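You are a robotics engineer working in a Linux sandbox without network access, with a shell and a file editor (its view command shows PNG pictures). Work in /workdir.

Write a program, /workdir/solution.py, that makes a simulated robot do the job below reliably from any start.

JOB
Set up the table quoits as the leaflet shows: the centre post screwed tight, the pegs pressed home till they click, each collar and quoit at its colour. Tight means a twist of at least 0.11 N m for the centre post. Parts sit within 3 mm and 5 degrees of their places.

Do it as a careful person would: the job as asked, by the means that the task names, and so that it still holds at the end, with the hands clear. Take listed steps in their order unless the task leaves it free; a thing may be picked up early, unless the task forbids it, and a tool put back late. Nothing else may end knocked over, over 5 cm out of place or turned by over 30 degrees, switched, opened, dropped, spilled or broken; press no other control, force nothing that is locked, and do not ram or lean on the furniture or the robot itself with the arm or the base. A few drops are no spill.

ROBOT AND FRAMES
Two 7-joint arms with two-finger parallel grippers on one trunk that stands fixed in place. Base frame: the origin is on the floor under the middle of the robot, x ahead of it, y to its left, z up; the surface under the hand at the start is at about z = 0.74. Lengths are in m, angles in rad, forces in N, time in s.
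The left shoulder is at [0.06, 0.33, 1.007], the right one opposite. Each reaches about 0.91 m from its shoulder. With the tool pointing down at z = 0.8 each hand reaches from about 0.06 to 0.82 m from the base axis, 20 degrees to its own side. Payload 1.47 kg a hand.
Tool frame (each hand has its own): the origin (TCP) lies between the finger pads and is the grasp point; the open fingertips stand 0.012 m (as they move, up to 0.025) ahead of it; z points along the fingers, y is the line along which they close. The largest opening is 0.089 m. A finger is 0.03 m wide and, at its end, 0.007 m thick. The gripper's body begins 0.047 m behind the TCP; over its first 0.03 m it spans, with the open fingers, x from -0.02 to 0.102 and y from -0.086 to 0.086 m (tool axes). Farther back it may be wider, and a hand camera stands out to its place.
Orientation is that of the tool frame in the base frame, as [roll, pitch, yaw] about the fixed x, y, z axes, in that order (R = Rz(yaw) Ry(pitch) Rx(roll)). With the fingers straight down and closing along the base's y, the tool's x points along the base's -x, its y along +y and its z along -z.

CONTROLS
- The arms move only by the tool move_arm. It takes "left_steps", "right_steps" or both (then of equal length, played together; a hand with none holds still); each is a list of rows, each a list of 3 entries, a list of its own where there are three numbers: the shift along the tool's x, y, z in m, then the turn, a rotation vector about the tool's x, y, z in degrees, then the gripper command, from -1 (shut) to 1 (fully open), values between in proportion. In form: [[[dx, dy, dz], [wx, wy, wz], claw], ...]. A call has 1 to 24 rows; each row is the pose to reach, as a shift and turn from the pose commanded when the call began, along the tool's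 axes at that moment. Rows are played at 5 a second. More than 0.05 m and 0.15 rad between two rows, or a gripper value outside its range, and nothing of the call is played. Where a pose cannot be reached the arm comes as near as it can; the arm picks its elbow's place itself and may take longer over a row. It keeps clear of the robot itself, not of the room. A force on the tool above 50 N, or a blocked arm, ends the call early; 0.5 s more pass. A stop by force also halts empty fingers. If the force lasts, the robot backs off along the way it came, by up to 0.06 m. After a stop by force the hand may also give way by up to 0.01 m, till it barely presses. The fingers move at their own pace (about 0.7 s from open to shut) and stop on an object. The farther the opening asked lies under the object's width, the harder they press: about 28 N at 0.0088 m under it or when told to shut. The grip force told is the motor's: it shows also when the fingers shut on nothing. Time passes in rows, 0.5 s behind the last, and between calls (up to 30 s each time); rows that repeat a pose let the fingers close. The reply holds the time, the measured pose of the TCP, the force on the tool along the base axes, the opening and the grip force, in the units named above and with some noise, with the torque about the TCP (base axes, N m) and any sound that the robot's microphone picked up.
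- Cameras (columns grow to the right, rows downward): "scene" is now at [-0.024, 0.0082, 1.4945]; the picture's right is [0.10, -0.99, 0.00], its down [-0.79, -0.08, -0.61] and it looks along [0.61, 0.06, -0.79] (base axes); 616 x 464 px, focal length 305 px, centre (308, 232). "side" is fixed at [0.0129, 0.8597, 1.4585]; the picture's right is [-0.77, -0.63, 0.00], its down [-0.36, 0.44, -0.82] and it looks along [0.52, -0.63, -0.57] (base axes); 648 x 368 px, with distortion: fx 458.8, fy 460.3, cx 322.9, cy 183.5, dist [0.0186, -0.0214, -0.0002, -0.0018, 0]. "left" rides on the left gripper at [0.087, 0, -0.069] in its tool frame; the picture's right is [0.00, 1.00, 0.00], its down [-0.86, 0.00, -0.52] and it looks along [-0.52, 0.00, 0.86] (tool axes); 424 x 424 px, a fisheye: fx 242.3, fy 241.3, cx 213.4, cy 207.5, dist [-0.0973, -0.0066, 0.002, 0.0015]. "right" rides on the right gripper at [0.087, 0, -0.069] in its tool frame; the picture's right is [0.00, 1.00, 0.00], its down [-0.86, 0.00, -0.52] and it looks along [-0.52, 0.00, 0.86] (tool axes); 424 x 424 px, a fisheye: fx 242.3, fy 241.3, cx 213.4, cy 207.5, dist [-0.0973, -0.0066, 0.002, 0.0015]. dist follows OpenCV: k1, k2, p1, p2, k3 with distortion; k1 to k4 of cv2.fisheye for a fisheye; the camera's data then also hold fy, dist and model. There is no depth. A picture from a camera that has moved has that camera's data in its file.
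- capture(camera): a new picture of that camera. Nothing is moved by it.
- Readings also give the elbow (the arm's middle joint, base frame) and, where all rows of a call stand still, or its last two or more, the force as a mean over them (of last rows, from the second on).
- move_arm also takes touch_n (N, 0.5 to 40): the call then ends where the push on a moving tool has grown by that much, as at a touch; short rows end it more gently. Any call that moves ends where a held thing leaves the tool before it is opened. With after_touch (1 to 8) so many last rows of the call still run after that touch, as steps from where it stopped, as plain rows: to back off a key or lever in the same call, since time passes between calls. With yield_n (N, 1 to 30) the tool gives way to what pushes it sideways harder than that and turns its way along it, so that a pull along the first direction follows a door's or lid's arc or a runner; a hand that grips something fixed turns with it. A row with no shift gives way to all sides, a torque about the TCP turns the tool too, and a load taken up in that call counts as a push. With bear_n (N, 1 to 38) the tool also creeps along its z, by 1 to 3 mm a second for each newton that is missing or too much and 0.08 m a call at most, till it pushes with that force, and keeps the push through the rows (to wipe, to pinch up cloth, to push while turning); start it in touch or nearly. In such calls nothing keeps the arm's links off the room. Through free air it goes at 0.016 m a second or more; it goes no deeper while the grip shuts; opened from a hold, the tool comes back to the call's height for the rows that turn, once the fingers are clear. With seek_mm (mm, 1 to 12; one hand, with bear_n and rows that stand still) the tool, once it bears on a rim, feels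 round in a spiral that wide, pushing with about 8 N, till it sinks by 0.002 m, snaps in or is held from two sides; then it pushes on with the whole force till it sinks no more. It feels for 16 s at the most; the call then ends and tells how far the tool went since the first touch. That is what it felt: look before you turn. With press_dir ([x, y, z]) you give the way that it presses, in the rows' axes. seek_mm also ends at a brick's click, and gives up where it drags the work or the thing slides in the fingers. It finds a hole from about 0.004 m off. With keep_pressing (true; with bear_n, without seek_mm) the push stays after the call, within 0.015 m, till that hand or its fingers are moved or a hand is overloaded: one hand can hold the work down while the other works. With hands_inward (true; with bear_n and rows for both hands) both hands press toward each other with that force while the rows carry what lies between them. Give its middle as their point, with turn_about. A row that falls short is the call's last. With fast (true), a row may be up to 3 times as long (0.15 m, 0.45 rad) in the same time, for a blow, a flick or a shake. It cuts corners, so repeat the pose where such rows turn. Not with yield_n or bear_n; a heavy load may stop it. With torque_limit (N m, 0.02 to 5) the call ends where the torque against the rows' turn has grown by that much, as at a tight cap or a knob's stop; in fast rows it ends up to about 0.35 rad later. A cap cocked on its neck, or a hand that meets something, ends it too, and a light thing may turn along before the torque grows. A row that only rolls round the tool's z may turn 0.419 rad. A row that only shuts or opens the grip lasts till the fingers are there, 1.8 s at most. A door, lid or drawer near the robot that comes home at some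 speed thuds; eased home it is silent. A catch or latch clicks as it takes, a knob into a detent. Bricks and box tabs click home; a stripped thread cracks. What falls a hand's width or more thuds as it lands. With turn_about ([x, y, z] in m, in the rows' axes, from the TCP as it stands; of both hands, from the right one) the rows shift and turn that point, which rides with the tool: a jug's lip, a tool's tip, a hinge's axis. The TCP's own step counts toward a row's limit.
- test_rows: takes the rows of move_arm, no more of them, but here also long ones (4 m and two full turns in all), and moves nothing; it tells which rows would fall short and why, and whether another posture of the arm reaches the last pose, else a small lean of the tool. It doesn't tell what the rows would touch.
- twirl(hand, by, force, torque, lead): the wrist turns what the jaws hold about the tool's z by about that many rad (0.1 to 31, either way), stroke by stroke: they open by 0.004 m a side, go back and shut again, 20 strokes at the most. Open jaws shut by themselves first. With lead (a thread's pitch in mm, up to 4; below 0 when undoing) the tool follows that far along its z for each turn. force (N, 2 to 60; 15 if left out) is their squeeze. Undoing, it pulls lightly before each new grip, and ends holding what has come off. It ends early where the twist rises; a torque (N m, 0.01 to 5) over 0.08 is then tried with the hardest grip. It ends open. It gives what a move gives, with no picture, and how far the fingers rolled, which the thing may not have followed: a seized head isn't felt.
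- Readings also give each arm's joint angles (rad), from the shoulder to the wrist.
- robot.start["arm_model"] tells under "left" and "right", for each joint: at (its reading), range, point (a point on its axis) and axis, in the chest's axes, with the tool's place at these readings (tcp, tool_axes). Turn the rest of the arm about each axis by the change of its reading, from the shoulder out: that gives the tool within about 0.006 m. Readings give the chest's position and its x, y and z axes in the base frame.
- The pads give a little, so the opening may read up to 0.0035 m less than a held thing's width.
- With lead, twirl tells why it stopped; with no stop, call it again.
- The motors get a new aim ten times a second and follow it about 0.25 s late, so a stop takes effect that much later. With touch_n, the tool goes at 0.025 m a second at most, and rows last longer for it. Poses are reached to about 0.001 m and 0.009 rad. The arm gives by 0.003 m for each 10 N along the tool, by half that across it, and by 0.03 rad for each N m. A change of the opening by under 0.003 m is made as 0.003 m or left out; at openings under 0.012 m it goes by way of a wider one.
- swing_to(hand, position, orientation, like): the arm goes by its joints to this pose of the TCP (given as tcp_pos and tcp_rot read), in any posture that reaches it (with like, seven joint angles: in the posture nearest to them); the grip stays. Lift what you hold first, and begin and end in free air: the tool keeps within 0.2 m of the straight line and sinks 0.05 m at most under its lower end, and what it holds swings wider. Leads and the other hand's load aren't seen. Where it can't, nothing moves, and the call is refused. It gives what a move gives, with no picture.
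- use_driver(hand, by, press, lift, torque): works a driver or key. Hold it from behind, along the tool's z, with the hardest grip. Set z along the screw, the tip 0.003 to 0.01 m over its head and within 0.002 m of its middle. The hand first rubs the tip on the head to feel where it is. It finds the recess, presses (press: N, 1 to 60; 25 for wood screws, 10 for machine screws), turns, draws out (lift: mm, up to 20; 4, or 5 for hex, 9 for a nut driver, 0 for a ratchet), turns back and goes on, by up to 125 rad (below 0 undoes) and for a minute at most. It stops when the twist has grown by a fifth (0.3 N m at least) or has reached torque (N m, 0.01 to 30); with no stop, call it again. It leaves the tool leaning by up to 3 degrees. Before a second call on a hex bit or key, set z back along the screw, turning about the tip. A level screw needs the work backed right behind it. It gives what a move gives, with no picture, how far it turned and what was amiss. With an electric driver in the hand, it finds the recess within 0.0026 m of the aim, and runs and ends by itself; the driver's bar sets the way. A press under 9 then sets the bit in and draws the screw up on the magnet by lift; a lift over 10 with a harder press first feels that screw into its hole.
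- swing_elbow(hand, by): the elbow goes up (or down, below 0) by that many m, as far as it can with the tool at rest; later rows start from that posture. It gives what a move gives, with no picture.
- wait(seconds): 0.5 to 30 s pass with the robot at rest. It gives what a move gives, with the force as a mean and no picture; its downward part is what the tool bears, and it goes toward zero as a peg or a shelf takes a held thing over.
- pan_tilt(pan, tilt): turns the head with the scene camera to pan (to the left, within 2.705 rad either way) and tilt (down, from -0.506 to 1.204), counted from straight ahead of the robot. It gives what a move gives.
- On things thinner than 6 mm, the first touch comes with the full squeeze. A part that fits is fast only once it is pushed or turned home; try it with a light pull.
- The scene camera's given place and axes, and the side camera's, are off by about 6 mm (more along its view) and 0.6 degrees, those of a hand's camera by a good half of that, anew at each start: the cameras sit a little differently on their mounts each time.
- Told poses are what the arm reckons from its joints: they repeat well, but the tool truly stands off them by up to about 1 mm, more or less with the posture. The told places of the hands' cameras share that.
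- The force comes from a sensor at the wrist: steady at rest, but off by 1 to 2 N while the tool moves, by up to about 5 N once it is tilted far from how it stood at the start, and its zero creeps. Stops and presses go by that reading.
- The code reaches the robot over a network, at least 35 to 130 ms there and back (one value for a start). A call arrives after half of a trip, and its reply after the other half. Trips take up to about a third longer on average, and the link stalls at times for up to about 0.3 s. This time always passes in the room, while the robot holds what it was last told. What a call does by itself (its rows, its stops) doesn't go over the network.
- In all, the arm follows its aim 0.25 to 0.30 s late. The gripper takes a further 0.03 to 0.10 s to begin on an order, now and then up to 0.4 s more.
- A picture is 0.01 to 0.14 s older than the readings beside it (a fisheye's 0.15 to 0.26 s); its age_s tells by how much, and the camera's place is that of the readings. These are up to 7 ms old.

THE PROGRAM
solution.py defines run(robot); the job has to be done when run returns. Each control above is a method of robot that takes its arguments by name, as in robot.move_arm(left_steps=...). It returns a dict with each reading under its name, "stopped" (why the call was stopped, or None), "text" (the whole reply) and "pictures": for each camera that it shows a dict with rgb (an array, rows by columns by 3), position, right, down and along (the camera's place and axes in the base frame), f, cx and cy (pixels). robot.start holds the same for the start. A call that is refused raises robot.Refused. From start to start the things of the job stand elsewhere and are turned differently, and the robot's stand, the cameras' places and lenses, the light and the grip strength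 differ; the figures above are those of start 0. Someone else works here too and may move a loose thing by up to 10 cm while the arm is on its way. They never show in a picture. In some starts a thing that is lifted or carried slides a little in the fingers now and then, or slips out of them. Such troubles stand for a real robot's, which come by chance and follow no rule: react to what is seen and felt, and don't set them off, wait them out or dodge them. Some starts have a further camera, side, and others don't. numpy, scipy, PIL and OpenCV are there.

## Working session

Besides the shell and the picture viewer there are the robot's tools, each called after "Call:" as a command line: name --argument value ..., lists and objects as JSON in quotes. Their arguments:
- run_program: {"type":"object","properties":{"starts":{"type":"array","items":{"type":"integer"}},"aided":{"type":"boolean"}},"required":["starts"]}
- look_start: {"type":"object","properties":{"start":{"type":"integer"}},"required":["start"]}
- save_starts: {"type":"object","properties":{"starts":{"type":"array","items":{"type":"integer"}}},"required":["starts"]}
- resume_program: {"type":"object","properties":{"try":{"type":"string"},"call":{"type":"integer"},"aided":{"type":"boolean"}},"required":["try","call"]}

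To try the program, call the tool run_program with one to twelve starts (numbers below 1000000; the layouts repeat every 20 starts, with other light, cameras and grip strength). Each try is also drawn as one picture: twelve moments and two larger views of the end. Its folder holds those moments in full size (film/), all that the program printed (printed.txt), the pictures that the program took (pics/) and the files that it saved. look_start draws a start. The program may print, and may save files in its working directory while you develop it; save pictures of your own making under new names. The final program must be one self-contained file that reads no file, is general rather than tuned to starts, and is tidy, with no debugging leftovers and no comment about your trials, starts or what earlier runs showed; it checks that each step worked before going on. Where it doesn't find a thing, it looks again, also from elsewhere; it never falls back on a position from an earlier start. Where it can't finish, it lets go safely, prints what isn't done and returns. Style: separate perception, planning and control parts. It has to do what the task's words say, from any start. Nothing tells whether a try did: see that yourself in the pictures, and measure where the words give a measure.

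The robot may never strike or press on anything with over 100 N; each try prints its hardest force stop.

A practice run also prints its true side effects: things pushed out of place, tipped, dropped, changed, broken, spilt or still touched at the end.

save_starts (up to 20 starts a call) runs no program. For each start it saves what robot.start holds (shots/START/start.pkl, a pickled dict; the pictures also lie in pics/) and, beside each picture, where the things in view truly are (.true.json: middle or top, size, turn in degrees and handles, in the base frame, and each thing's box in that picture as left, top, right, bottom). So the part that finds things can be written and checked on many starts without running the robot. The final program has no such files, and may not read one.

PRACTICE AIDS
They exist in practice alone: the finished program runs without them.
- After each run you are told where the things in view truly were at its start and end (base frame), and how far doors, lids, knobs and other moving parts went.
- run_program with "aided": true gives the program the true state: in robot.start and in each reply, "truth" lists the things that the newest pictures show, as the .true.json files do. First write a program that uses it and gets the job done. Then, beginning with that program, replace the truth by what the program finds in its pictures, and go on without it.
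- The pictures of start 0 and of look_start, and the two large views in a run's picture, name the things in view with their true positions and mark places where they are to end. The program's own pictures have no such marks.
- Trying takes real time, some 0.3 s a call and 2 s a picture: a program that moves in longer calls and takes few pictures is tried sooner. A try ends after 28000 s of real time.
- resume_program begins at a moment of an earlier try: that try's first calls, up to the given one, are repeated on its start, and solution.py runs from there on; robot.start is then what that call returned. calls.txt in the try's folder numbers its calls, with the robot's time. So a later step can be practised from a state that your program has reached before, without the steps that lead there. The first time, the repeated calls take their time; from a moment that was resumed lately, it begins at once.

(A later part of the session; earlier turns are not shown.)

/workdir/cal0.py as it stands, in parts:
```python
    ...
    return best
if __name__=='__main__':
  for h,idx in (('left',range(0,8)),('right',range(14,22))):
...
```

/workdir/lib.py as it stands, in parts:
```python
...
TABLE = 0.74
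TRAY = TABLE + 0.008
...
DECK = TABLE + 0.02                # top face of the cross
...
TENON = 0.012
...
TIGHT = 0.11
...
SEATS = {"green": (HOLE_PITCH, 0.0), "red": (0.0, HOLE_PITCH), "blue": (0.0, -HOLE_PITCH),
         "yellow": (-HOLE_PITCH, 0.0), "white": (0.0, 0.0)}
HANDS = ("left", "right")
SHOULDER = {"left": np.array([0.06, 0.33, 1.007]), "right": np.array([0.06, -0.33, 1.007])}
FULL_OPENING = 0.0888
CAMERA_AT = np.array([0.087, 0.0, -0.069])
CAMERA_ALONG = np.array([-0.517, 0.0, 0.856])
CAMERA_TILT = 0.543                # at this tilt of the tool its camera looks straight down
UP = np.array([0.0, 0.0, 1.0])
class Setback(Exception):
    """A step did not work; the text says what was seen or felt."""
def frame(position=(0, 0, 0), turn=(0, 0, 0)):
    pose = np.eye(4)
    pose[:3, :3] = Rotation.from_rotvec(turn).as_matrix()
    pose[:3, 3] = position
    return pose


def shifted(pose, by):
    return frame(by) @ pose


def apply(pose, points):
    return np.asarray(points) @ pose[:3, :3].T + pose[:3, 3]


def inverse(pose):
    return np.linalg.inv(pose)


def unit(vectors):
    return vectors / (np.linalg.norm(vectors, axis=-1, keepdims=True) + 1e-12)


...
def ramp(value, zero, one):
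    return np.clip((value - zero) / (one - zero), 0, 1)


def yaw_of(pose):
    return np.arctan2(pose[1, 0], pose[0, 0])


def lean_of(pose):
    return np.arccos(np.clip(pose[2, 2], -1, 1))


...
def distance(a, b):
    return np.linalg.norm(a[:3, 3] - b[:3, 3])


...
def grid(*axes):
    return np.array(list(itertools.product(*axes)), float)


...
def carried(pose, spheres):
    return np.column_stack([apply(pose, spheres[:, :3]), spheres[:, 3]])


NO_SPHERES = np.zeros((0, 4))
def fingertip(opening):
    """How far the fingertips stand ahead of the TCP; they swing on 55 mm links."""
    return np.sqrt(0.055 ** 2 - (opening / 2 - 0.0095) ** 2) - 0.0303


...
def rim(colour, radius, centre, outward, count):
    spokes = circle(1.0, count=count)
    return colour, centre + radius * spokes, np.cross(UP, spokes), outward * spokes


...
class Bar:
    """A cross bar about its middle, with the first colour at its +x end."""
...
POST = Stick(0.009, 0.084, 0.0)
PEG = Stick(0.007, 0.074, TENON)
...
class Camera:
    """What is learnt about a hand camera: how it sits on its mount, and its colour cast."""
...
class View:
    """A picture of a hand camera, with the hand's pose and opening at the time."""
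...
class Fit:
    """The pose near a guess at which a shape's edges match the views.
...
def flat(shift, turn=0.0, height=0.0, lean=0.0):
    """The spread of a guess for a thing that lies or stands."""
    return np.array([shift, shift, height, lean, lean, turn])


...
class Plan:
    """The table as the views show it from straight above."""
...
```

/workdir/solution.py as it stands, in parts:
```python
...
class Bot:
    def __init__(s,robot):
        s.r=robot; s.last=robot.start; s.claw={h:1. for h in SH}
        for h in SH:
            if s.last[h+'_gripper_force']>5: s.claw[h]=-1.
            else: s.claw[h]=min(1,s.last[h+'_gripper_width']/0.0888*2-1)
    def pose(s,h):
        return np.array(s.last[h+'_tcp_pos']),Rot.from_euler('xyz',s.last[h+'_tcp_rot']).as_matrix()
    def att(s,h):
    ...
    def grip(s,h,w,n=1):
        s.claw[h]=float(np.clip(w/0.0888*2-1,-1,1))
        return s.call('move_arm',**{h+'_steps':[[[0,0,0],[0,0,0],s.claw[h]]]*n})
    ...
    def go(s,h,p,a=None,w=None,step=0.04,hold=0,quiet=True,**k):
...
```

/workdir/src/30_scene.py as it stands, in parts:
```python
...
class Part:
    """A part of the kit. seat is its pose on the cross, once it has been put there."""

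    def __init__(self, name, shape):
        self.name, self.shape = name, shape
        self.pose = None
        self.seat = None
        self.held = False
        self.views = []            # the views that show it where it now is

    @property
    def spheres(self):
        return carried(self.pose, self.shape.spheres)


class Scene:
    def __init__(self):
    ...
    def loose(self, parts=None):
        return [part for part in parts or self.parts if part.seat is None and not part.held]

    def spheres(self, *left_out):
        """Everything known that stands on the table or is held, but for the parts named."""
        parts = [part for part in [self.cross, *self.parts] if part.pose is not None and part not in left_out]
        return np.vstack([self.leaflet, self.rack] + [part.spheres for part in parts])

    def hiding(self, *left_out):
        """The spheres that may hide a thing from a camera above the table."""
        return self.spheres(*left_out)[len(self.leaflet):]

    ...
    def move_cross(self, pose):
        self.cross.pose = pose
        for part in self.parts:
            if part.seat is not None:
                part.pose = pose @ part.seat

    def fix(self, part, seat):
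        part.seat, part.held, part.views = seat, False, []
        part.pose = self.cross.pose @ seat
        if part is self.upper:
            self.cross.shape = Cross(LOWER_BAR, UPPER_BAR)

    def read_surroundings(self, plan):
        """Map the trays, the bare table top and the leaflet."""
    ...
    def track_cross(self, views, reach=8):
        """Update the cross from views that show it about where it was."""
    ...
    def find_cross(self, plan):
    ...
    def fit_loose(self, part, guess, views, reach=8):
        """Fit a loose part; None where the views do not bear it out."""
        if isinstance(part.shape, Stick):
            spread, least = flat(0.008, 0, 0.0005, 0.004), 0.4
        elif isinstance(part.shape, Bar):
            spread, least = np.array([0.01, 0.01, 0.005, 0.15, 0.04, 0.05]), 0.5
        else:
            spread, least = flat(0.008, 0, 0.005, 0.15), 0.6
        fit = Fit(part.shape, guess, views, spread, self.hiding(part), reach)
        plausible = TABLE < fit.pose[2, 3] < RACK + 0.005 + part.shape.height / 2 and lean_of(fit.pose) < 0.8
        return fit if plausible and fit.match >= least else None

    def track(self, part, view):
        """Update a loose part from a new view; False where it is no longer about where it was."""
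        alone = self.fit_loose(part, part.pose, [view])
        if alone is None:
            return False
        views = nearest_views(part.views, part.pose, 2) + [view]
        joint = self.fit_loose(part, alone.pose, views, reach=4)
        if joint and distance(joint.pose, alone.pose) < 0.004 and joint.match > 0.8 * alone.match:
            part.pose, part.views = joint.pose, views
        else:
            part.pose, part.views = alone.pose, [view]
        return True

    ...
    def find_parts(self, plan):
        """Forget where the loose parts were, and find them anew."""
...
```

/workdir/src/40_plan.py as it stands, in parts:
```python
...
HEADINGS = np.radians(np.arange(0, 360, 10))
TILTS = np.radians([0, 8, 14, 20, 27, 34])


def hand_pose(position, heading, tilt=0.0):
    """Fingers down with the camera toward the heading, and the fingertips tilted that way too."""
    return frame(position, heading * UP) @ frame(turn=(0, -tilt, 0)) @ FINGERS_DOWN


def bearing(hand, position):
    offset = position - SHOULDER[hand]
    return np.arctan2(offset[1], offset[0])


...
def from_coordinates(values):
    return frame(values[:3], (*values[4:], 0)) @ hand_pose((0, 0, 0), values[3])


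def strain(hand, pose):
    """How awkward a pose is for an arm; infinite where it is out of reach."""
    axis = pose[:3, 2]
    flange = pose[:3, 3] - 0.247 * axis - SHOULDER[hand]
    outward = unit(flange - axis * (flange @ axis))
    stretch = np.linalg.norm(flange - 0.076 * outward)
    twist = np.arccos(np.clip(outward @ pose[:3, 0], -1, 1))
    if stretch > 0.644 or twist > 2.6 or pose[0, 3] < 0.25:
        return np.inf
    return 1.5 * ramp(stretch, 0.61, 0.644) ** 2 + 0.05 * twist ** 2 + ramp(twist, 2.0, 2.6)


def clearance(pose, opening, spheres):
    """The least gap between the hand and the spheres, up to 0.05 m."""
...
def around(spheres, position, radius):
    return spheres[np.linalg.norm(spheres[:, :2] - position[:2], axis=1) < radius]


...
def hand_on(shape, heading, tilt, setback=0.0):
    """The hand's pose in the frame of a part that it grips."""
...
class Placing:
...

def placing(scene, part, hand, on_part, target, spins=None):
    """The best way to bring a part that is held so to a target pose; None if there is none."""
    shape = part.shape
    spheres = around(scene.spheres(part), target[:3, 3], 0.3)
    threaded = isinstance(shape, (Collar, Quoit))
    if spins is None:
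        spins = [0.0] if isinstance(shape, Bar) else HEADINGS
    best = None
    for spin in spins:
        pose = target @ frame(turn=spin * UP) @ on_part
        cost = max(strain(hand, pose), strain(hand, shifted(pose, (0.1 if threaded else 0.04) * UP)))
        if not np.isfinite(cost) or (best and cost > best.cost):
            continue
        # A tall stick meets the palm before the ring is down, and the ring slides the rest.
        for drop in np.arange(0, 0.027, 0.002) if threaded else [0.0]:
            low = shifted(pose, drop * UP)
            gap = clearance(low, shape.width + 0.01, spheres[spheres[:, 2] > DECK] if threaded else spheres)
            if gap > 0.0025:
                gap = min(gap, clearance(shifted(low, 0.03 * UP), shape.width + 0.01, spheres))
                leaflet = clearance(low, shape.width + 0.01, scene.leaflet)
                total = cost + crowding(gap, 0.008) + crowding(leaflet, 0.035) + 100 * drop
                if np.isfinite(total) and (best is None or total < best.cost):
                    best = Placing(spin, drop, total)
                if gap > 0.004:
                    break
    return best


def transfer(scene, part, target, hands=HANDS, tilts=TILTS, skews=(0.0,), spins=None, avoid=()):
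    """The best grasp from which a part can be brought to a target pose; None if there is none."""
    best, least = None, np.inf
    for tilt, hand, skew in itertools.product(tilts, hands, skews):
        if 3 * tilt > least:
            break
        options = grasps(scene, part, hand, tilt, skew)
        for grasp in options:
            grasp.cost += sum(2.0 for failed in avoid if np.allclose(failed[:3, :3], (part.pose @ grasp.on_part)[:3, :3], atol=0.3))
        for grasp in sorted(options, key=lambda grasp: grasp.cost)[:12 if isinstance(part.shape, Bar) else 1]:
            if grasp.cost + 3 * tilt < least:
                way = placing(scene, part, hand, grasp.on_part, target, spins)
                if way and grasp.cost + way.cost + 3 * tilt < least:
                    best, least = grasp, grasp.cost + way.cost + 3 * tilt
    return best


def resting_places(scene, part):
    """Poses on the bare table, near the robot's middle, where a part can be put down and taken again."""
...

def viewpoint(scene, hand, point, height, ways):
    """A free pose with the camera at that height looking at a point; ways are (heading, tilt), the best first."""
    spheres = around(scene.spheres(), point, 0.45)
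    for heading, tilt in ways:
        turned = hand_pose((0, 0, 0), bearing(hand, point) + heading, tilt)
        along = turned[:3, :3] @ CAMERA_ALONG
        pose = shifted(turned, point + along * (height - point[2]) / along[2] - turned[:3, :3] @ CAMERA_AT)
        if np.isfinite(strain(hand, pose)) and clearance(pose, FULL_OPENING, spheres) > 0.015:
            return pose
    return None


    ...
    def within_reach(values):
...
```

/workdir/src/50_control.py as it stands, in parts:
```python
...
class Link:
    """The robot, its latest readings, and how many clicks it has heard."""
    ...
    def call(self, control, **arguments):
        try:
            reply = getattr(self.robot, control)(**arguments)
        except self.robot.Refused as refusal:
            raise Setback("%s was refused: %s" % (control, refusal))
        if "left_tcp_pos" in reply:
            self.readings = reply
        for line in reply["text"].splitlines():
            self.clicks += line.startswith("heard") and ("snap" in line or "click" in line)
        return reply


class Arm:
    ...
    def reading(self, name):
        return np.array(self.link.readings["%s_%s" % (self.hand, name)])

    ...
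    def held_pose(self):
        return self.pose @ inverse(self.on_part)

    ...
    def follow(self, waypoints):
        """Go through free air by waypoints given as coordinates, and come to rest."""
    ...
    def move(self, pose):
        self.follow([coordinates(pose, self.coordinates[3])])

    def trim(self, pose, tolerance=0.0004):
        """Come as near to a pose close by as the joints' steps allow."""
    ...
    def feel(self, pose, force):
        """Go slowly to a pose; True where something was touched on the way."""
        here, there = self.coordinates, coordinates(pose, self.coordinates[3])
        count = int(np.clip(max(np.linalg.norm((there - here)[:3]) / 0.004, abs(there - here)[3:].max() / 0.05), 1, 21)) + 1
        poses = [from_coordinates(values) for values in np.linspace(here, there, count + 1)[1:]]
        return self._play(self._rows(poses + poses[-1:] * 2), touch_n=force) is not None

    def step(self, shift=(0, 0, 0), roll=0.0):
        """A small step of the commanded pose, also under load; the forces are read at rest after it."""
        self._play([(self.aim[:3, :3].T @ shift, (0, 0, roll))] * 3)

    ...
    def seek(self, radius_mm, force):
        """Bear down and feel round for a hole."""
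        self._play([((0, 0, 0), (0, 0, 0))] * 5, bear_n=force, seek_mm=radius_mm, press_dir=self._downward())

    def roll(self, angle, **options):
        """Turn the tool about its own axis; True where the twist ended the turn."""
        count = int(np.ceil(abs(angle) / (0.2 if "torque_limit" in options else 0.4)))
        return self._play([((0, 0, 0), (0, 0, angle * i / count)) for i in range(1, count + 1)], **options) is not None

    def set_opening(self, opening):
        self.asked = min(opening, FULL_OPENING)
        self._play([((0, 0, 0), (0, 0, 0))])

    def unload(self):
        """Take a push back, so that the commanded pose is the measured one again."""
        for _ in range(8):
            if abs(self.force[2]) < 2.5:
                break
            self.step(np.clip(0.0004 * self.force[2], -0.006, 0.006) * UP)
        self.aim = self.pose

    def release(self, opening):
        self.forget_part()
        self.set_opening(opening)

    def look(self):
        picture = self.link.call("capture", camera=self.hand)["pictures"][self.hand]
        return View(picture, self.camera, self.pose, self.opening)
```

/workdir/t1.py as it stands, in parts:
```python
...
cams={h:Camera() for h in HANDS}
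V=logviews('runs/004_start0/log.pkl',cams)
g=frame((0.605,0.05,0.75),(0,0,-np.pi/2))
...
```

```bash
cd /workdir && python3 - <<'E'
import re
p=open('src/40_plan.py').read()
a=p.index('def viewpoint(')
p=p[:a]+'''def within_reach(hand, pose):
    """The pose, drawn back toward the shoulder as far as the arm needs."""
    for _ in range(40):
        if stretch_and_twist(hand, pose)[0] < LONGEST_STRETCH - 0.002:
            break
        pose = shifted(pose, 0.005 * unit((SHOULDER[hand] - pose[:3, 3]) * (1, 1, 0)))
    return pose


def viewpoint(scene, hand, point, height, heading, tilt):
    """A free pose with the camera at that height, looking at a point; None if there is none."""
    turned = hand_pose((0, 0, 0), heading, tilt)
    along = turned[:3, :3] @ CAMERA_ALONG
    pose = within_reach(hand, shifted(turned, point + along * (height - point[2]) / along[2] - turned[:3, :3] @ CAMERA_AT))
    free = np.isfinite(strain(hand, pose)) and clearance(pose, FULL_OPENING, scene.spheres()) > 0.015
    return pose if free else None


def lowest_point(pose, opening, load):
    tips = apply(pose, grid((-0.015, 0.015), (-opening / 2, opening / 2), [fingertip(opening)]))
    held = carried(pose, load)
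    return min(tips[:, 2].min(), (held[:, 2] - held[:, 3]).min(initial=np.inf))


def route(hand, start, goal, opening, spheres, load=NO_SPHERES):
    """Waypoints, as coordinates, that lead up, across and down to the goal; load is in the tool frame."""
    goal = coordinates(goal, bearing(hand, goal[:3, 3]))

    def is_free(a, b):
        count = int(max(np.linalg.norm((b - a)[:3]) / 0.015, abs(b - a)[3:].max() / 0.12)) + 2
        for values in np.linspace(a, b, count):
            pose = from_coordinates(values)
            near = around(spheres, values, 0.25)
            held = carried(pose, load[::1 + len(load) // 40])
            gaps = np.linalg.norm(held[:, None, :3] - near[:, :3], axis=2) - held[:, 3:] - near[:, 3]
            if min(clearance(pose, opening, near), gaps.min(initial=1)) < 0.01:
                return False
        return True

    def raised(end, rise, back):
        pose = from_coordinates(end)
        rise += max(0.0, OVERHEAD - lowest_point(pose, opening, load))
        return np.r_[within_reach(hand, shifted(pose, (-back, 0, rise)))[:3, 3], end[3:]]

    for rise, back in ((0, 0), (0.02, 0), (0.04, 0), (0.02, 0.05), (0.06, 0.1), (0.12, 0.2)):
        middle = [raised(start, rise, 0), raised(start, rise, back), raised(goal, rise, back), raised(goal, rise, 0)]
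        if all(is_free(a, b) for a, b in zip(middle, middle[1:])):
            return middle + [goal]
    raise Setback("there is no free way for the %s hand" % hand)
'''
p=p.replace('''def strain(hand, pose):
    """How awkward a pose is for an arm; infinite where it is out of reach."""
    axis = pose[:3, 2]
    flange = pose[:3, 3] - 0.247 * axis - SHOULDER[hand]
    outward = unit(flange - axis * (flange @ axis))
    stretch = np.linalg.norm(flange - 0.076 * outward)
    twist = np.arccos(np.clip(outward @ pose[:3, 0], -1, 1))
    if stretch > 0.644 or twist > 2.6 or pose[0, 3] < 0.25:
        return np.inf
    return 1.5 * ramp(stretch, 0.61, 0.644) ** 2 + 0.05 * twist ** 2 + ramp(twist, 2.0, 2.6)
''','''def stretch_and_twist(hand, pose):
    """How far the wrist is from the shoulder at a pose, and how far the last joint is turned."""
    axis = pose[:3, 2]
    flange = pose[:3, 3] - 0.247 * axis - SHOULDER[hand]
    outward = unit(flange - axis * (flange @ axis))
    return np.linalg.norm(flange - 0.076 * outward), np.arccos(np.clip(outward @ pose[:3, 0], -1, 1))


def strain(hand, pose):
    """How awkward a pose is for an arm; infinite where it is out of reach."""
    stretch, twist = stretch_and_twist(hand, pose)
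    if stretch > LONGEST_STRETCH or twist > 2.6 or pose[0, 3] < 0.25:
        return np.inf
    return 1.5 * ramp(stretch, 0.61, LONGEST_STRETCH) ** 2 + 0.05 * twist ** 2 + ramp(twist, 2.0, 2.6)
''')
p=p.replace('''TILTS = np.radians([0, 8, 14, 20, 27, 34])
''','''TILTS = np.radians([0, 8, 14, 20, 27, 34])
LONGEST_STRETCH = 0.644
OVERHEAD = DECK + POST.height + 0.014      # nothing of the kit stands higher than this
''')
open('src/40_plan.py','w').write(p)

s=open('src/30_scene.py').read()
s=s.replace('''        fit = Fit(part.shape, guess, views, spread, self.hiding(part), reach)
        plausible''','''        spheres = self.hiding(part)
        fit = Fit(part.shape, guess, views, spread, spheres, reach)
        if not isinstance(part.shape, Stick) and lean_of(fit.pose) < 0.1:
            heights = np.array([TABLE, TRAY]) + part.shape.height / 2
            level = frame((*fit.pose[:2, 3], heights[np.argmin(abs(heights - fit.pose[2, 3]))]), yaw_of(fit.pose) * UP)
            lying = Fit(part.shape, level, views, flat(0.008, spread[5]), spheres, 3)
            if lying.match > fit.match - 0.04:
                fit = lying
        plausible''')
s=s.replace('''        self.views = []            # the views that show it where it now is
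''','''        self.views = []            # the views that show it where it now is
        self.missed = []           # the hand's poses at grasps that failed
''')
open('src/30_scene.py','w').write(s)
E
cat > src/55_skills.py <<'E'


# ----------------------------------------------------------------------------
# Control: looking round, fetching and carrying
# ----------------------------------------------------------------------------

SURVEY = {"right": [(0.56, -0.38), (0.56, -0.1)], "left": [(0.56, 0.57), (0.56, 0.35), (0.56, 0.13)]}
WIDER_SURVEY = {"right": [(0.45, -0.52), (0.7, -0.45), (0.68, -0.2), (0.43, -0.2), (0.45, 0.03)],
                "left": [(0.45, 0.7), (0.7, 0.66), (0.72, 0.45), (0.66, 0.22), (0.43, 0.25), (0.43, 0.47)]}


class Handler:
    """Both arms at the table, and what they know of it."""

    def __init__(self, robot):
        self.link = Link(robot)
        self.arms = {hand: Arm(self.link, hand) for hand in HANDS}
        self.scene = Scene()

    def _go(self, arm, pose):
        load = carried(inverse(arm.on_part), arm.part.shape.spheres) if arm.part else NO_SPHERES
        arm.follow(route(arm.hand, arm.coordinates, pose, arm.opening, self.scene.spheres(arm.part), load))

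    def park(self, arm):
        pose = hand_pose((0.36, 1.6 * SHOULDER[arm.hand][1], 1.0), 0.0)
        if distance(arm.pose, pose) > 0.02:
            self._go(arm, pose)

    def travel(self, arm, pose):
        """Take a hand over everything to a pose, with the other one out of the way."""
        for other in self.arms.values():
            if other is not arm:
                self.park(other)
        self._go(arm, pose)

    def rise(self, arm, height):
        arm.move(within_reach(arm.hand, shifted(arm.pose, height * UP)))

    def holder(self, part):
        return next((arm for arm in self.arms.values() if arm.part is part), None)

    def look_at(self, arm, point, height, heading, tilt):
        """A view of a point; None where the hand cannot go."""
        pose = viewpoint(self.scene, arm.hand, np.asarray(point), height, heading, tilt)
        if pose is None:
            return None
        if arm.part is None:
            arm.asked = FULL_OPENING
        self.travel(arm, pose)
        return arm.look()

    def overview(self, spots):
        views = [self.look_at(self.arms[hand], (*spot, TABLE), 1.05, 0.0, CAMERA_TILT) for hand in spots for spot in spots[hand]]
        return [view for view in views if view]

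    def calibrate(self, arm):
        """Learn how a hand's camera sits from views of the lower bar all round."""
        for _ in range(3):
            middle = self.scene.cross.pose[:3, 3]
            ways = ((0.96, 1.6, 0.0), (0.96, 0.0, CAMERA_TILT), (0.95, 0.0, 0.0), (0.96, -1.6, 0.0), (0.99, -2.4, 0.0))
            views = [self.look_at(arm, middle, height, bearing(arm.hand, middle) + heading, tilt) for height, heading, tilt in ways]
            views = [view for view in views if view]
            if len(views) >= 3:
                mount, pose, match = calibrate(views, self.scene.cross.shape, self.scene.cross.pose)
                if match > 0.6:
                    arm.camera.mount = mount
                    self.scene.move_cross(pose)
                    return
            self.scene.find_cross(Plan(self.overview({arm.hand: [middle[:2]]})))
        raise Setback("the %s camera's views of the lower bar do not agree" % arm.hand)

    def get_bearings(self):
        """Find the leaflet, the trays and the lower bar, calibrate the cameras, and find the parts."""
        for arm in self.arms.values():
            self.park(arm)
        views = self.overview(SURVEY)
        if not self.scene.find_cross(Plan(views)):
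            views += self.overview(WIDER_SURVEY)
            if not self.scene.find_cross(Plan(views)):
                raise Setback("the lower bar is not in sight")
        self.scene.read_surroundings(Plan(views))
        for arm in self.arms.values():
            self.calibrate(arm)
        plan = Plan(views)
        self.scene.read_surroundings(plan)
        self.scene.find_parts(plan)

    def survey(self, wanted=()):
        """Find the cross and the loose parts anew; look from more places if one of those wanted is missing."""
        views = []
        for spots in (SURVEY, WIDER_SURVEY):
            views += self.overview(spots)
            plan = Plan(views)
            found = self.scene.find_cross(plan)
            self.scene.find_parts(plan)
            if found and all(part.pose is not None for part in wanted):
                break
        self.scene.read_surroundings(plan)
        if not found:
            raise Setback("the cross is not in sight")

    def _track(self, arm, part):
        if not self.scene.track(part, arm.look()):
            raise Setback("the %s is not where it was" % part.name)

    def fetch(self, part, choose):
        """Pick a part up by the grasp that choose(hands) gives, and lift it; gives the arm."""
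        def hover(height):
            return within_reach(arm.hand, shifted(part.pose @ grasp.on_part, height * UP))

        grasp = choose(HANDS)
        arm = self.arms[grasp.hand]
        arm.asked = FULL_OPENING
        high = OVERHEAD - lowest_point(part.pose @ grasp.on_part, grasp.opening, NO_SPHERES)
        self.travel(arm, hover(max(high, 0.07)))
        self._track(arm, part)
        grasp = choose([arm.hand])
        if grasp is None:
            raise Setback("the %s hand cannot take the %s" % (arm.hand, part.name))
        arm.set_opening(grasp.opening)
        self.travel(arm, hover(0.03))
        self._track(arm, part)
        goal = part.pose @ grasp.on_part
        arm.move(hover(0.022))
        part.missed.append(goal)
        if arm.feel(goal, 4):
            if arm.pose[2, 3] > goal[2, 3] + 0.003:
                raise Setback("the fingers touched something above the %s" % part.name)
            arm.step(0.001 * UP)
        arm.grip(part)
        arm.move(shifted(arm.pose, 0.02 * UP))
        part.missed.pop()
        return arm

    def check_grip(self, arm, view):
        """Take note of where a view shows the held part in the fingers."""
        part = arm.part
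        fit = Fit(part.shape, arm.held_pose, [view], (0.002, 0.0002, 0.001, 0.003, 0.03, 0.003), reach=5)
        self.note_grip(arm, fit)

    def note_grip(self, arm, fit):
        pass

    def hover(self, arm, seat, heights):
        """Bring the held part down to each height above its seat on the cross, looking at both every time.

        Gives the hand's pose for letting go.
        """
        part, scene = arm.part, self.scene
        way = placing(scene, part, arm.hand, arm.on_part, scene.cross.pose @ seat)
        if way is None:
            raise Setback("the %s hand cannot bring the %s to its place" % (arm.hand, part.name))

        def goal(height=0.0):
            return shifted(scene.cross.pose @ seat @ frame(turn=way.spin * UP) @ arm.on_part, height * UP)

        for height in heights:
            if height == heights[0]:
                self.travel(arm, within_reach(arm.hand, goal(height)))
            else:
                arm.move(goal(height))
            view = arm.look()
            self.check_grip(arm, view)
            if not scene.track_cross([view]):
                raise Setback("the cross is not where it was")
        arm.trim(goal(heights[-1]))
        return goal(way.drop)

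    def let_go(self, arm, height):
        arm.release(arm.opening + 0.012)
        self.rise(arm, height)

    def put_down(self, arm, place):
        """Lay the held part on the table at a pose."""
        part = arm.part
        way = placing(self.scene, part, arm.hand, arm.on_part, place)
        if way is None:
            raise Setback("the %s hand cannot put the %s down" % (arm.hand, part.name))
        goal = place @ frame(turn=way.spin * UP) @ arm.on_part
        self.travel(arm, shifted(goal, 0.03 * UP))
        arm.feel(shifted(goal, -0.003 * UP), 4)
        self.let_go(arm, 0.06)
        part.pose = place
E
cat > src/60_job.py <<'E'


# ----------------------------------------------------------------------------
# The job
# ----------------------------------------------------------------------------

ATTEMPTS = 6


def seat_on_deck(colour, shape, sunk=0.0):
    return frame((*SEATS[colour], Bar.height / 2 + shape.height / 2 - sunk))


class Job(Handler):
    def height_over(self, arm, seat):
        return arm.held_pose[2, 3] - (self.scene.cross.pose @ seat)[2, 3]

    def overhead(self, part, seat):
        """How high over its seat a part clears everything."""
        return OVERHEAD - (self.scene.cross.pose @ seat)[2, 3] + part.shape.height / 2

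    def relay(self, part, target):
        """Put a part down where a hand can take it on to its target."""
        scene = self.scene
        lying_at = part.pose
        for place in resting_places(scene, part)[:60:5]:
            part.pose = place
            onward = transfer(scene, part, target)
            part.pose = lying_at
            for skews in ((0.0,), np.radians([-8, 8, -14, 14])) if onward else ():
                def choose(hands):
                    return transfer(scene, part, place, hands, skews=skews)

                if choose(HANDS):
                    return self.put_down(self.fetch(part, choose), place)
        raise Setback("no hand can take the %s" % part.name)

    def take(self, part, seat):
        """The arm that holds a part so that it can bring it to its seat."""
        def choose(hands):
            return transfer(self.scene, part, self.scene.cross.pose @ seat, hands)

        if part.held:
            return self.holder(part)
        if part.pose is None:
            raise Setback("the %s is not in sight" % part.name)
        if choose(HANDS) is None:
            self.relay(part, self.scene.cross.pose @ seat)
        return self.fetch(part, choose)

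    def lower_into(self, arm, seat, goal, entered):
        """Lower the held part until it is at most so high above its seat; feel round where it meets a rim."""
        arm.feel(shifted(goal, -0.002 * UP), 4)
        if self.height_over(arm, seat) > entered:
            arm.seek(4, 8)
            arm.unload()
        if self.height_over(arm, seat) > entered:
            raise Setback("the %s did not go in" % arm.part.name)

    def confirm(self, arm, part):
        """Look whether a part that was let go is at its seat."""
        view = arm.look()
        if not self.scene.track_cross([view]):
            raise Setback("the cross is not where it was")
        fit = self.scene.fit_seated(part, [view])
        return fit

    def lay_upper_bar(self):
        part, seat = self.scene.upper, np.eye(4)
        arm = self.take(part, seat)
        self.lower_into(arm, seat, self.hover(arm, seat, (0.08, 0.031)), 0.003)
        self.let_go(arm, 0.08)
        self.scene.fix(part, seat)
        self.confirm(arm, part)

    def stand_post(self):
        part, seat = self.scene.post, seat_on_deck("white", POST)
        arm = self.take(part, seat)
        self.lower_into(arm, seat, self.hover(arm, seat, (0.07, 0.022)), 0.008)
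        self.let_go(arm, 0.03)
        self.scene.fix(part, seat)
        self.confirm(arm, part)

    def tighten(self, arm, rest, room):
        """Turn the gripped post on in small steps; gives the highest twist felt."""
        twists = [abs(arm.twist - rest)]
        for _ in range(int(room / 0.06)):
            if twists[-1] > 1.6 * TIGHT or (len(twists) > 6 and max(twists[-3:]) < max(twists[:-3]) + 0.005):
                break
            arm.step(roll=0.06)
            twists.append(abs(arm.twist - rest))
        return max(twists)

    def screw_post(self):
        """Turn the post stroke by stroke, bearing down on it so that the cross stays put."""
        scene, post = self.scene, self.scene.post
        arm = min(self.arms.values(), key=lambda arm: strain(arm.hand, post.pose @ hand_on(POST, 0.0, 0.0)))
        for _ in range(12):
            heading = bearing(arm.hand, post.pose[:3, 3]) + 2.3

            def grip_pose():
                return frame(post.pose[:3, 3]) @ hand_on(POST, heading, 0.0)

            arm.set_opening(0.04)
            above = shifted(grip_pose(), 0.04 * UP)
            if distance(arm.pose, grip_pose()) > 0.01:
                self.travel(arm, above)
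            else:
                arm.follow([coordinates(grip_pose(), heading)])
            if not scene.track_cross([arm.look()]):
                raise Setback("the cross is not where it was")
            arm.move(grip_pose())
            arm.trim(grip_pose())
            rest = arm.twist
            arm.set_opening(0.0)
            if abs(arm.opening - POST.width) > 0.005:
                raise Setback("the fingers did not meet the centre post")
            twist = 0.0
            if arm.roll(4.6, bear_n=7, torque_limit=0.08):
                twist = self.tighten(arm, rest, arm.coordinates[3] - heading + 5.0)
            arm.set_opening(0.04)
            arm.aim = arm.pose
            if twist > 1.35 * TIGHT:
                return self.rise(arm, 0.04)
        raise Setback("the centre post does not get tight")

    def press(self, arm, deepest):
        """Push straight down until there is a click; True if there was one."""
        clicks, rest = self.link.clicks, arm.force
        for _ in range(20):
            force = arm.force - rest
            if self.link.clicks > clicks or force[2] > 40 or arm.pose[2, 3] < deepest:
                break
            arm.step((*0.00015 * force[:2], -0.003 if force[2] < 32 else -0.0015))
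        if self.link.clicks > clicks:
            arm.step(-0.002 * UP)
        arm.unload()
        return self.link.clicks > clicks

    def insert_peg(self, colour):
        scene, seat = self.scene, seat_on_deck(colour, PEG, TENON)
        pegs = [peg for peg in scene.pegs if peg.seat is None]
        part = min(pegs, key=lambda peg: (not peg.held, peg.pose is None or distance(peg.pose, scene.cross.pose)))
        arm = self.take(part, seat)
        goal = self.hover(arm, seat, (self.overhead(part, seat), TENON + 0.008))
        self.lower_into(arm, seat, goal, TENON - 0.0015)
        clicked = self.press(arm, goal[2, 3] - 0.004)
        self.let_go(arm, 0.04)
        scene.fix(part, seat)
        self.confirm(arm, part)
        if not clicked:
            print("no click")

    def thread_ring(self, part, colour):
        seat = seat_on_deck(colour, part.shape)
        arm = self.take(part, seat)
        goal = self.hover(arm, seat, (self.overhead(part, seat),))
        arm.feel(shifted(goal, 0.0005 * UP), 4)
        if arm.pose[2, 3] > goal[2, 3] + 0.004:
            raise Setback("the %s met something on its way down" % part.name)
        self.let_go(arm, 0.085)
        self.scene.fix(part, seat)
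        self.confirm(arm, part)

    def withdraw(self):
        """Take both hands straight up from whatever they were doing."""
        for arm in self.arms.values():
            arm.aim = arm.pose
            if arm.part is None and arm.asked == 0:
                arm.set_opening(arm.opening + 0.012)
            load = carried(inverse(arm.on_part), arm.part.shape.spheres) if arm.part else NO_SPHERES
            height = OVERHEAD - lowest_point(arm.pose, arm.opening, load)
            if height > 0:
                self.rise(arm, height)

    def persist(self, step, wanted=()):
        """Do a step; after a setback, look round and try again."""
        for attempt in range(ATTEMPTS):
            try:
                if attempt:
                    self.withdraw()
                    self.survey(wanted)
                return step()
            except Setback as setback:
                print("Setback: %s." % setback)
        raise Setback("it failed %d times" % ATTEMPTS)

    def work(self):
        scene = self.scene
        self.get_bearings()
        self.persist(self.lay_upper_bar, [scene.upper])
        self.persist(self.stand_post, [scene.post])
        self.persist(self.screw_post)
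        for colour in ("blue", "green", "yellow", "red"):
            self.persist(lambda: self.insert_peg(colour), scene.pegs)
        for rings in (scene.collars, scene.quoits):
            for colour, part in rings.items():
                self.persist(lambda: self.thread_ring(part, colour), [part])
        for arm in self.arms.values():
            self.park(arm)


def run(robot):
    Job(robot).work()
E
python3 - <<'E'
s=open('/workdir/src/50_control.py').read()
s=s.replace('''    @property
    def coordinates(self):''','''    @property
    def twist(self):
        return self.reading("torque")[2]

    @property
    def coordinates(self):''')
s=s.replace('''    def release(self, opening):''','''    def grip(self, part):
        """Shut the fingers on a part, which they centre and square up between them."""
        self.set_opening(0.0)
        if not -0.005 < self.opening - part.shape.width < 0.003:
            raise Setback("the fingers shut to %.4f m on the %s" % (self.opening, part.name))
        held = inverse(self.pose) @ part.pose
        axis = unit(held[:3, 2] * (1, 0, 1))
        across = np.array([0.0, np.sign(held[1, 1]) if isinstance(part.shape, Bar) else 1.0, 0.0])
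        held[:3] = np.column_stack([np.cross(across, axis), across, axis, held[:3, 3] * (1, 0, 1)])
        self.part, self.on_part, part.held = part, inverse(held), True

    def release(self, opening):''')
open('/workdir/src/50_control.py','w').write(s)
s=open('/workdir/src/30_scene.py').read()
s=s.replace('''    def track(self, part, view):''','''    def fit_seated(self, part, views):
        """Fit a part about its seat on the cross."""
        spread = flat(0.004, 0.02 * (part is self.upper), 0.003, 0.08)
        return Fit(part.shape, part.pose, views, spread, self.hiding(part, *[self.cross] * (part is self.upper)), 6)

    def track(self, part, view):''')
open('/workdir/src/30_scene.py','w').write(s)
s=open('/workdir/src/40_plan.py').read()
s=s.replace(", spins=None, avoid=()):",", spins=None):").replace("for failed in avoid if","for failed in part.missed if")
open('/workdir/src/40_plan.py','w').write(s)
E
cat > debug.py <<'E'


# ---- dev wrapper (not in the final file) ----
import pickle as _pickle, time as _time, traceback as _tb
np.set_printoptions(precision=4, suppress=True, linewidth=220)
_LOG = []; _TR = []; _STATE = {}
def _ps(T): return 'None' if T is None else '%s y%.1f l%.1f' % (T[:3, 3], np.degrees(yaw_of(T)), np.degrees(lean_of(T)))
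def tr(*a):
    _TR.append('%d t%.0f ' % (len(_LOG), _STATE.get('t', 0)) + ' '.join(str(x) for x in a))
    if _STATE.get('echo'): print(_TR[-1])
def _true(name, pose):
    T = _STATE.get('truth') or []
    key = {'lower bar': 'lower cross', 'upper bar': 'upper cross'}.get(name, name)
    c = [t for t in T if key in t['name']]
    if not c or pose is None: return ''
    t = min(c, key=lambda t: np.linalg.norm(np.array(t['centre']) - pose[:3, 3]))
    e = (pose[:3, 3] - t['centre']) * 1000 + (0, 0, 7 * (name == 'lower bar'))
    return '| err %s y%s T%s' % (np.round(e, 1), t['yaw'], t['tilt'])
class _Rec:
    def __init__(s, robot): s._r = robot; s.start = robot.start; s.Refused = robot.Refused
    def __getattr__(s, name):
        def f(**k):
            try: r = getattr(s._r, name)(**k)
            except s.Refused as e:
                _LOG.append((name, k, str(e))); raise
            q = dict(r); q['pictures'] = {c: {a: b for a, b in p.items() if a != 'rgb'} for c, p in r.get('pictures', {}).items()}
            _LOG.append((name, k, q))
            if 't' in r: _STATE['t'] = r['t']
            if name == 'capture' and 'truth' in r: _STATE['truth'] = r['truth']['things'] if isinstance(r['truth'], dict) else r['truth']
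            ex = [l[:110] for l in r['text'].split('\n') if not l.startswith(('t:', 'left_', 'right_', 'chest', 'head', 'left joints', 'right joints', 'taken'))]
            if name == 'move_arm':
                h = 'left' if 'left_steps' in k else 'right'
                opts = {a: b for a, b in k.items() if not a.endswith('steps') and a != 'press_dir'}
                F = np.array(r[h + '_force'])
                if ex or opts or np.linalg.norm(F) > 2.5 or len(k[h + '_steps']) in (1, 3):
                    tr('     .', h[0], opts or '', r[h + '_tcp_pos'], 'F', r[h + '_force'], 'Tz', r[h + '_torque'][2], 'w', r[h + '_gripper_width'], ex or '')
            return r
        return f
def _wrap(owner, name, after=None, before=None):
    f = getattr(owner, name) if owner else globals()[name]
    def g(*a, **k):
        if before: before(*a, **k)
        t = _time.process_time(); r = f(*a, **k)
        _STATE['dt'] = _time.process_time() - t
        if after: after(r, *a, **k)
        return r
    setattr(owner, name, g) if owner else globals().__setitem__(name, g)
_Fit0 = Fit.__init__
def _fit(self, *a, **k):
    _Fit0(self, *a, **k); _STATE['fit'] = self
Fit.__init__ = _fit
def _m(): f = _STATE['fit']; return 'm%.2f/%d' % (f.match, f.expected)
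_wrap(Scene, 'track_cross', lambda r, s, *a, **k: tr('  cross', r, _ps(s.cross.pose), _m(), _true('lower bar', s.cross.pose)))
_wrap(Scene, 'track', lambda r, s, p, v: tr('  track', p.name, r, _ps(p.pose), _m(), len(p.views), _true(p.name, p.pose)))
_wrap(Scene, 'find_parts', lambda r, s, plan: [tr('  found', p.name, _ps(p.pose)) for p in s.loose()] + [tr('  dt %.1f' % _STATE['dt'])])
_wrap(Scene, 'read_surroundings', lambda r, s, plan: tr('  leaflet', s.leaflet[:, :3].min(0, initial=9), s.leaflet[:, :3].max(0, initial=-9), 'trays %.3f' % (s.trays.sum() * Plan.cell ** 2)))
_wrap(Scene, 'fit_seated', lambda f, s, p, v: tr('  seated', p.name, np.round((f.pose - p.pose)[:3, 3] * 1000, 1), 'l%.1f' % np.degrees(lean_of(f.pose)), _m(), _true(p.name, f.pose)))
_wrap(None, 'calibrate', lambda r, v, *a: tr('  calib', len(v), np.round(r[0][:3, 3] * 1000, 1), np.round(Rotation.from_matrix(r[0][:3, :3]).as_rotvec() * 1000, 1), _ps(r[1]), '%.2f' % r[2], _true('lower bar', r[1])))
_wrap(None, 'transfer', lambda g, s, p, *a, **k: tr('  transfer', p.name, g and (g.hand, np.round(coordinates(p.pose @ g.on_part, 0), 3), round(g.opening, 3), round(g.cost, 2)), 'dt %.1f' % _STATE['dt']))
_wrap(Handler, 'note_grip', None, lambda s, arm, f: tr('  held', arm.part.name, np.round((inverse(arm.held_pose) @ f.pose)[:3, 3] * 1000, 1), np.round(np.degrees(Rotation.from_matrix((inverse(arm.held_pose) @ f.pose)[:3, :3]).as_rotvec()), 1), 'm%.2f/%d' % (f.match, f.expected), 'nominal', _true(arm.part.name, arm.held_pose), 'at', np.round(arm.coordinates, 2)))
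for _n in ('fetch', 'put_down', 'survey', 'relay', 'screw_post', 'press', 'tighten'):
    _wrap(Job, _n, None, (lambda n: lambda s, *a, **k: tr(n.upper(), *[x.name for x in a if isinstance(x, Part)]))(_n))
_S0 = Setback.__init__
def _sb(self, *a): _S0(self, *a); tr('SETBACK', *a)
Setback.__init__ = _sb
_J0 = Job.__init__
def _j(self, r): _J0(self, r); _STATE['job'] = self
Job.__init__ = _j
_run = run
def run(robot):
    try: _run(_Rec(robot))
    except Exception: print(_tb.format_exc()[-900:])
    finally:
        print('calls', len(_LOG), 't', _STATE.get('t'), 'cpu %.0f' % _time.process_time())
        open('trace.txt', 'w').write('\n'.join(_TR) + '\n')
        _pickle.dump(({k: v for k, v in robot.start.items() if k != 'pictures'}, _LOG), open('log.pkl', 'wb'))
E
cat > build.sh <<'E'
#!/bin/bash
# ./build.sh lib | dev | final
cd /workdir; cat src/[0-9]*.py > lib.py; cat lib.py debug.py > dbg.py
[ "$1" = dev ] && cp dbg.py solution.py; [ "$1" = final ] && cp lib.py solution.py
python3 -c "import lib, dbg"
E
cat > replay.py <<'E'
"""replay.py RUN [upto]: run the current code against a run's recorded replies."""
import sys, pickle, glob, numpy as np
from PIL import Image
import dbg
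from dbg import *
class Done(BaseException): pass
def folder(n): return glob.glob('/workdir/runs/%03d_*'%int(n))[0]
def picture(f,i,c,p): return dict(p,rgb=np.array(Image.open('%s/pics/%03d_%s.png'%(f,i,c)).convert('RGB')))
class Fake:
    class Refused(Exception): pass
    def __init__(s,n,upto=None):
        s.f=folder(n); s.start,s.log=pickle.load(open(s.f+'/log.pkl','rb')); s.i=0; s.upto=upto or len(s.log)
    def __getattr__(s,name):
        def f(**k):
            if s.i>=s.upto: raise Done()
            n,a,r=s.log[s.i]; s.i+=1
            if n!=name or set(a)!=set(k): print('DIVERGED at',s.i,n,list(a),name,list(k)); raise Done()
            if isinstance(r,str): raise s.Refused(r)
            return dict(r,pictures={c:picture(s.f,s.i,c,p) for c,p in r['pictures'].items()})
        return f
def replay(n,upto=None,echo=False):
    dbg._STATE['echo']=echo; dbg._LOG.clear()
    try: dbg._run(dbg._Rec(Fake(n,upto)))
    except Done: pass
    return dbg._STATE['job']
def views(n,cams=None):
    """{call: (View, truth)} of a run"""
    f=folder(n); last,log=pickle.load(open(f+'/log.pkl','rb')); cams=cams or {h:Camera() for h in HANDS}; out={}
    for i,(name,k,r) in enumerate(log,1):
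        if isinstance(r,str): continue
        if 'left_tcp_pos' in r: last=r
        if name=='capture' and k['camera'] in HANDS:
            h=k['camera']; T=frame(last[h+'_tcp_pos']); T[:3,:3]=Rotation.from_euler('xyz',last[h+'_tcp_rot']).as_matrix()
            v=View(picture(f,i,h,r['pictures'][h]),cams[h],T,last[h+'_gripper_width']); v.hand=h; t=r.get('truth'); v.truth=t['things'] if isinstance(t,dict) else t; out[i]=v
    return out
if __name__=='__main__': replay(sys.argv[1],int(sys.argv[2]) if len(sys.argv)>2 else None,True)
E
./build.sh dev
```

```text
(no output)
```

Call:
run_program --starts '[0]' --aided true

```text
start 0: the program ran to its end; ended at 585 s after 304 calls; force stops 0; side effects: none; picture: runs/012_start0/film.png
truly, at the start (base frame, m): lower cross bar middle [0.605, 0.05, 0.757], turned -90.0 degrees; upper cross bar middle [0.455, 0.388, 0.758], turned -94.0 degrees; red collar middle [0.564, 0.319, 0.754], turned -171.0 degrees; red quoit middle [0.658, -0.381, 0.753], turned -100.0 degrees; blue collar middle [0.607, 0.594, 0.746], turned -118.0 degrees; blue quoit middle [0.475, -0.209, 0.753], turned -51.0 degrees; yellow collar middle [0.543, 0.254, 0.754], turned -88.0 degrees; yellow quoit middle [0.592, -0.266, 0.753], turned -66.0 degrees; green collar middle [0.54, 0.362, 0.754], turned -88.0 degrees; green quoit middle [0.43, -0.323, 0.751], turned -94.0 degrees; white collar middle [0.538, 0.416, 0.754], turned -88.0 degrees; white quoit middle [0.557, -0.188, 0.753], turned -66.0 degrees; centre post middle [0.627, 0.259, 0.79], turned -88.0 degrees; peg middle [0.622, 0.464, 0.788], turned -88.0 degrees; peg middle [0.623, 0.414, 0.788], turned -88.0 degrees; peg middle [0.625, 0.364, 0.788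], turned -88.0 degrees
truly, at the end (base frame, m): lower cross bar middle [0.625, 0.045, 0.757], turned 138.0 degrees; upper cross bar middle [0.625, 0.045, 0.75], turned -131.0 degrees; red collar middle [0.564, 0.319, 0.754], turned -171.0 degrees; red quoit middle [0.658, -0.381, 0.753], turned -100.0 degrees; blue collar middle [0.607, 0.594, 0.746], turned -118.0 degrees; blue quoit middle [0.475, -0.209, 0.753], turned -51.0 degrees; yellow collar middle [0.543, 0.254, 0.754], turned -88.0 degrees; yellow quoit middle [0.592, -0.266, 0.753], turned -66.0 degrees; green collar middle [0.54, 0.362, 0.754], turned -88.0 degrees; green quoit middle [0.43, -0.323, 0.751], turned -94.0 degrees; white collar middle [0.538, 0.416, 0.754], turned -88.0 degrees; white quoit middle [0.557, -0.188, 0.753], turned -66.0 degrees; centre post middle [0.625, 0.045, 0.802], turned -158.0 degrees; peg middle [0.622, 0.464, 0.788], turned -88.0 degrees; peg middle [0.623, 0.414, 0.788], turned -88.0 degrees; peg middle [0.625, 0.364, 0.788], turned -88.0 degrees
Setback: the upper bar left the fingers.
Setback: the left arm fell short by 0.006 m.
Setback: the left arm fell short by 0.006 m.
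Setback: the cross is not where it was.
Setback: the cross is not where it was.
Setback: the cross is not where it was.
Setback: the cross is not where it was.
Traceback (most recent call last):
  File "solution.py", line 1645, in run
    try: _run(_Rec(robot))
         ~~~~^^^^^^^^^^^^^
  File "solution.py", line 1574, in run
    Job(robot).work()
    ~~~~~~~~~~~~~~~^^
  File "solution.py", line 1563, in work
    self.persist(self.screw_post)
    ~~~~~~~~~~~~^^^^^^^^^^^^^^^^^
  File "solution.py", line 1556, in persist
    raise Setback("it failed %d times" % ATTEMPTS)
<run_path>.Setback: it failed 6 times

calls 304 t 585.0 cpu 61
```

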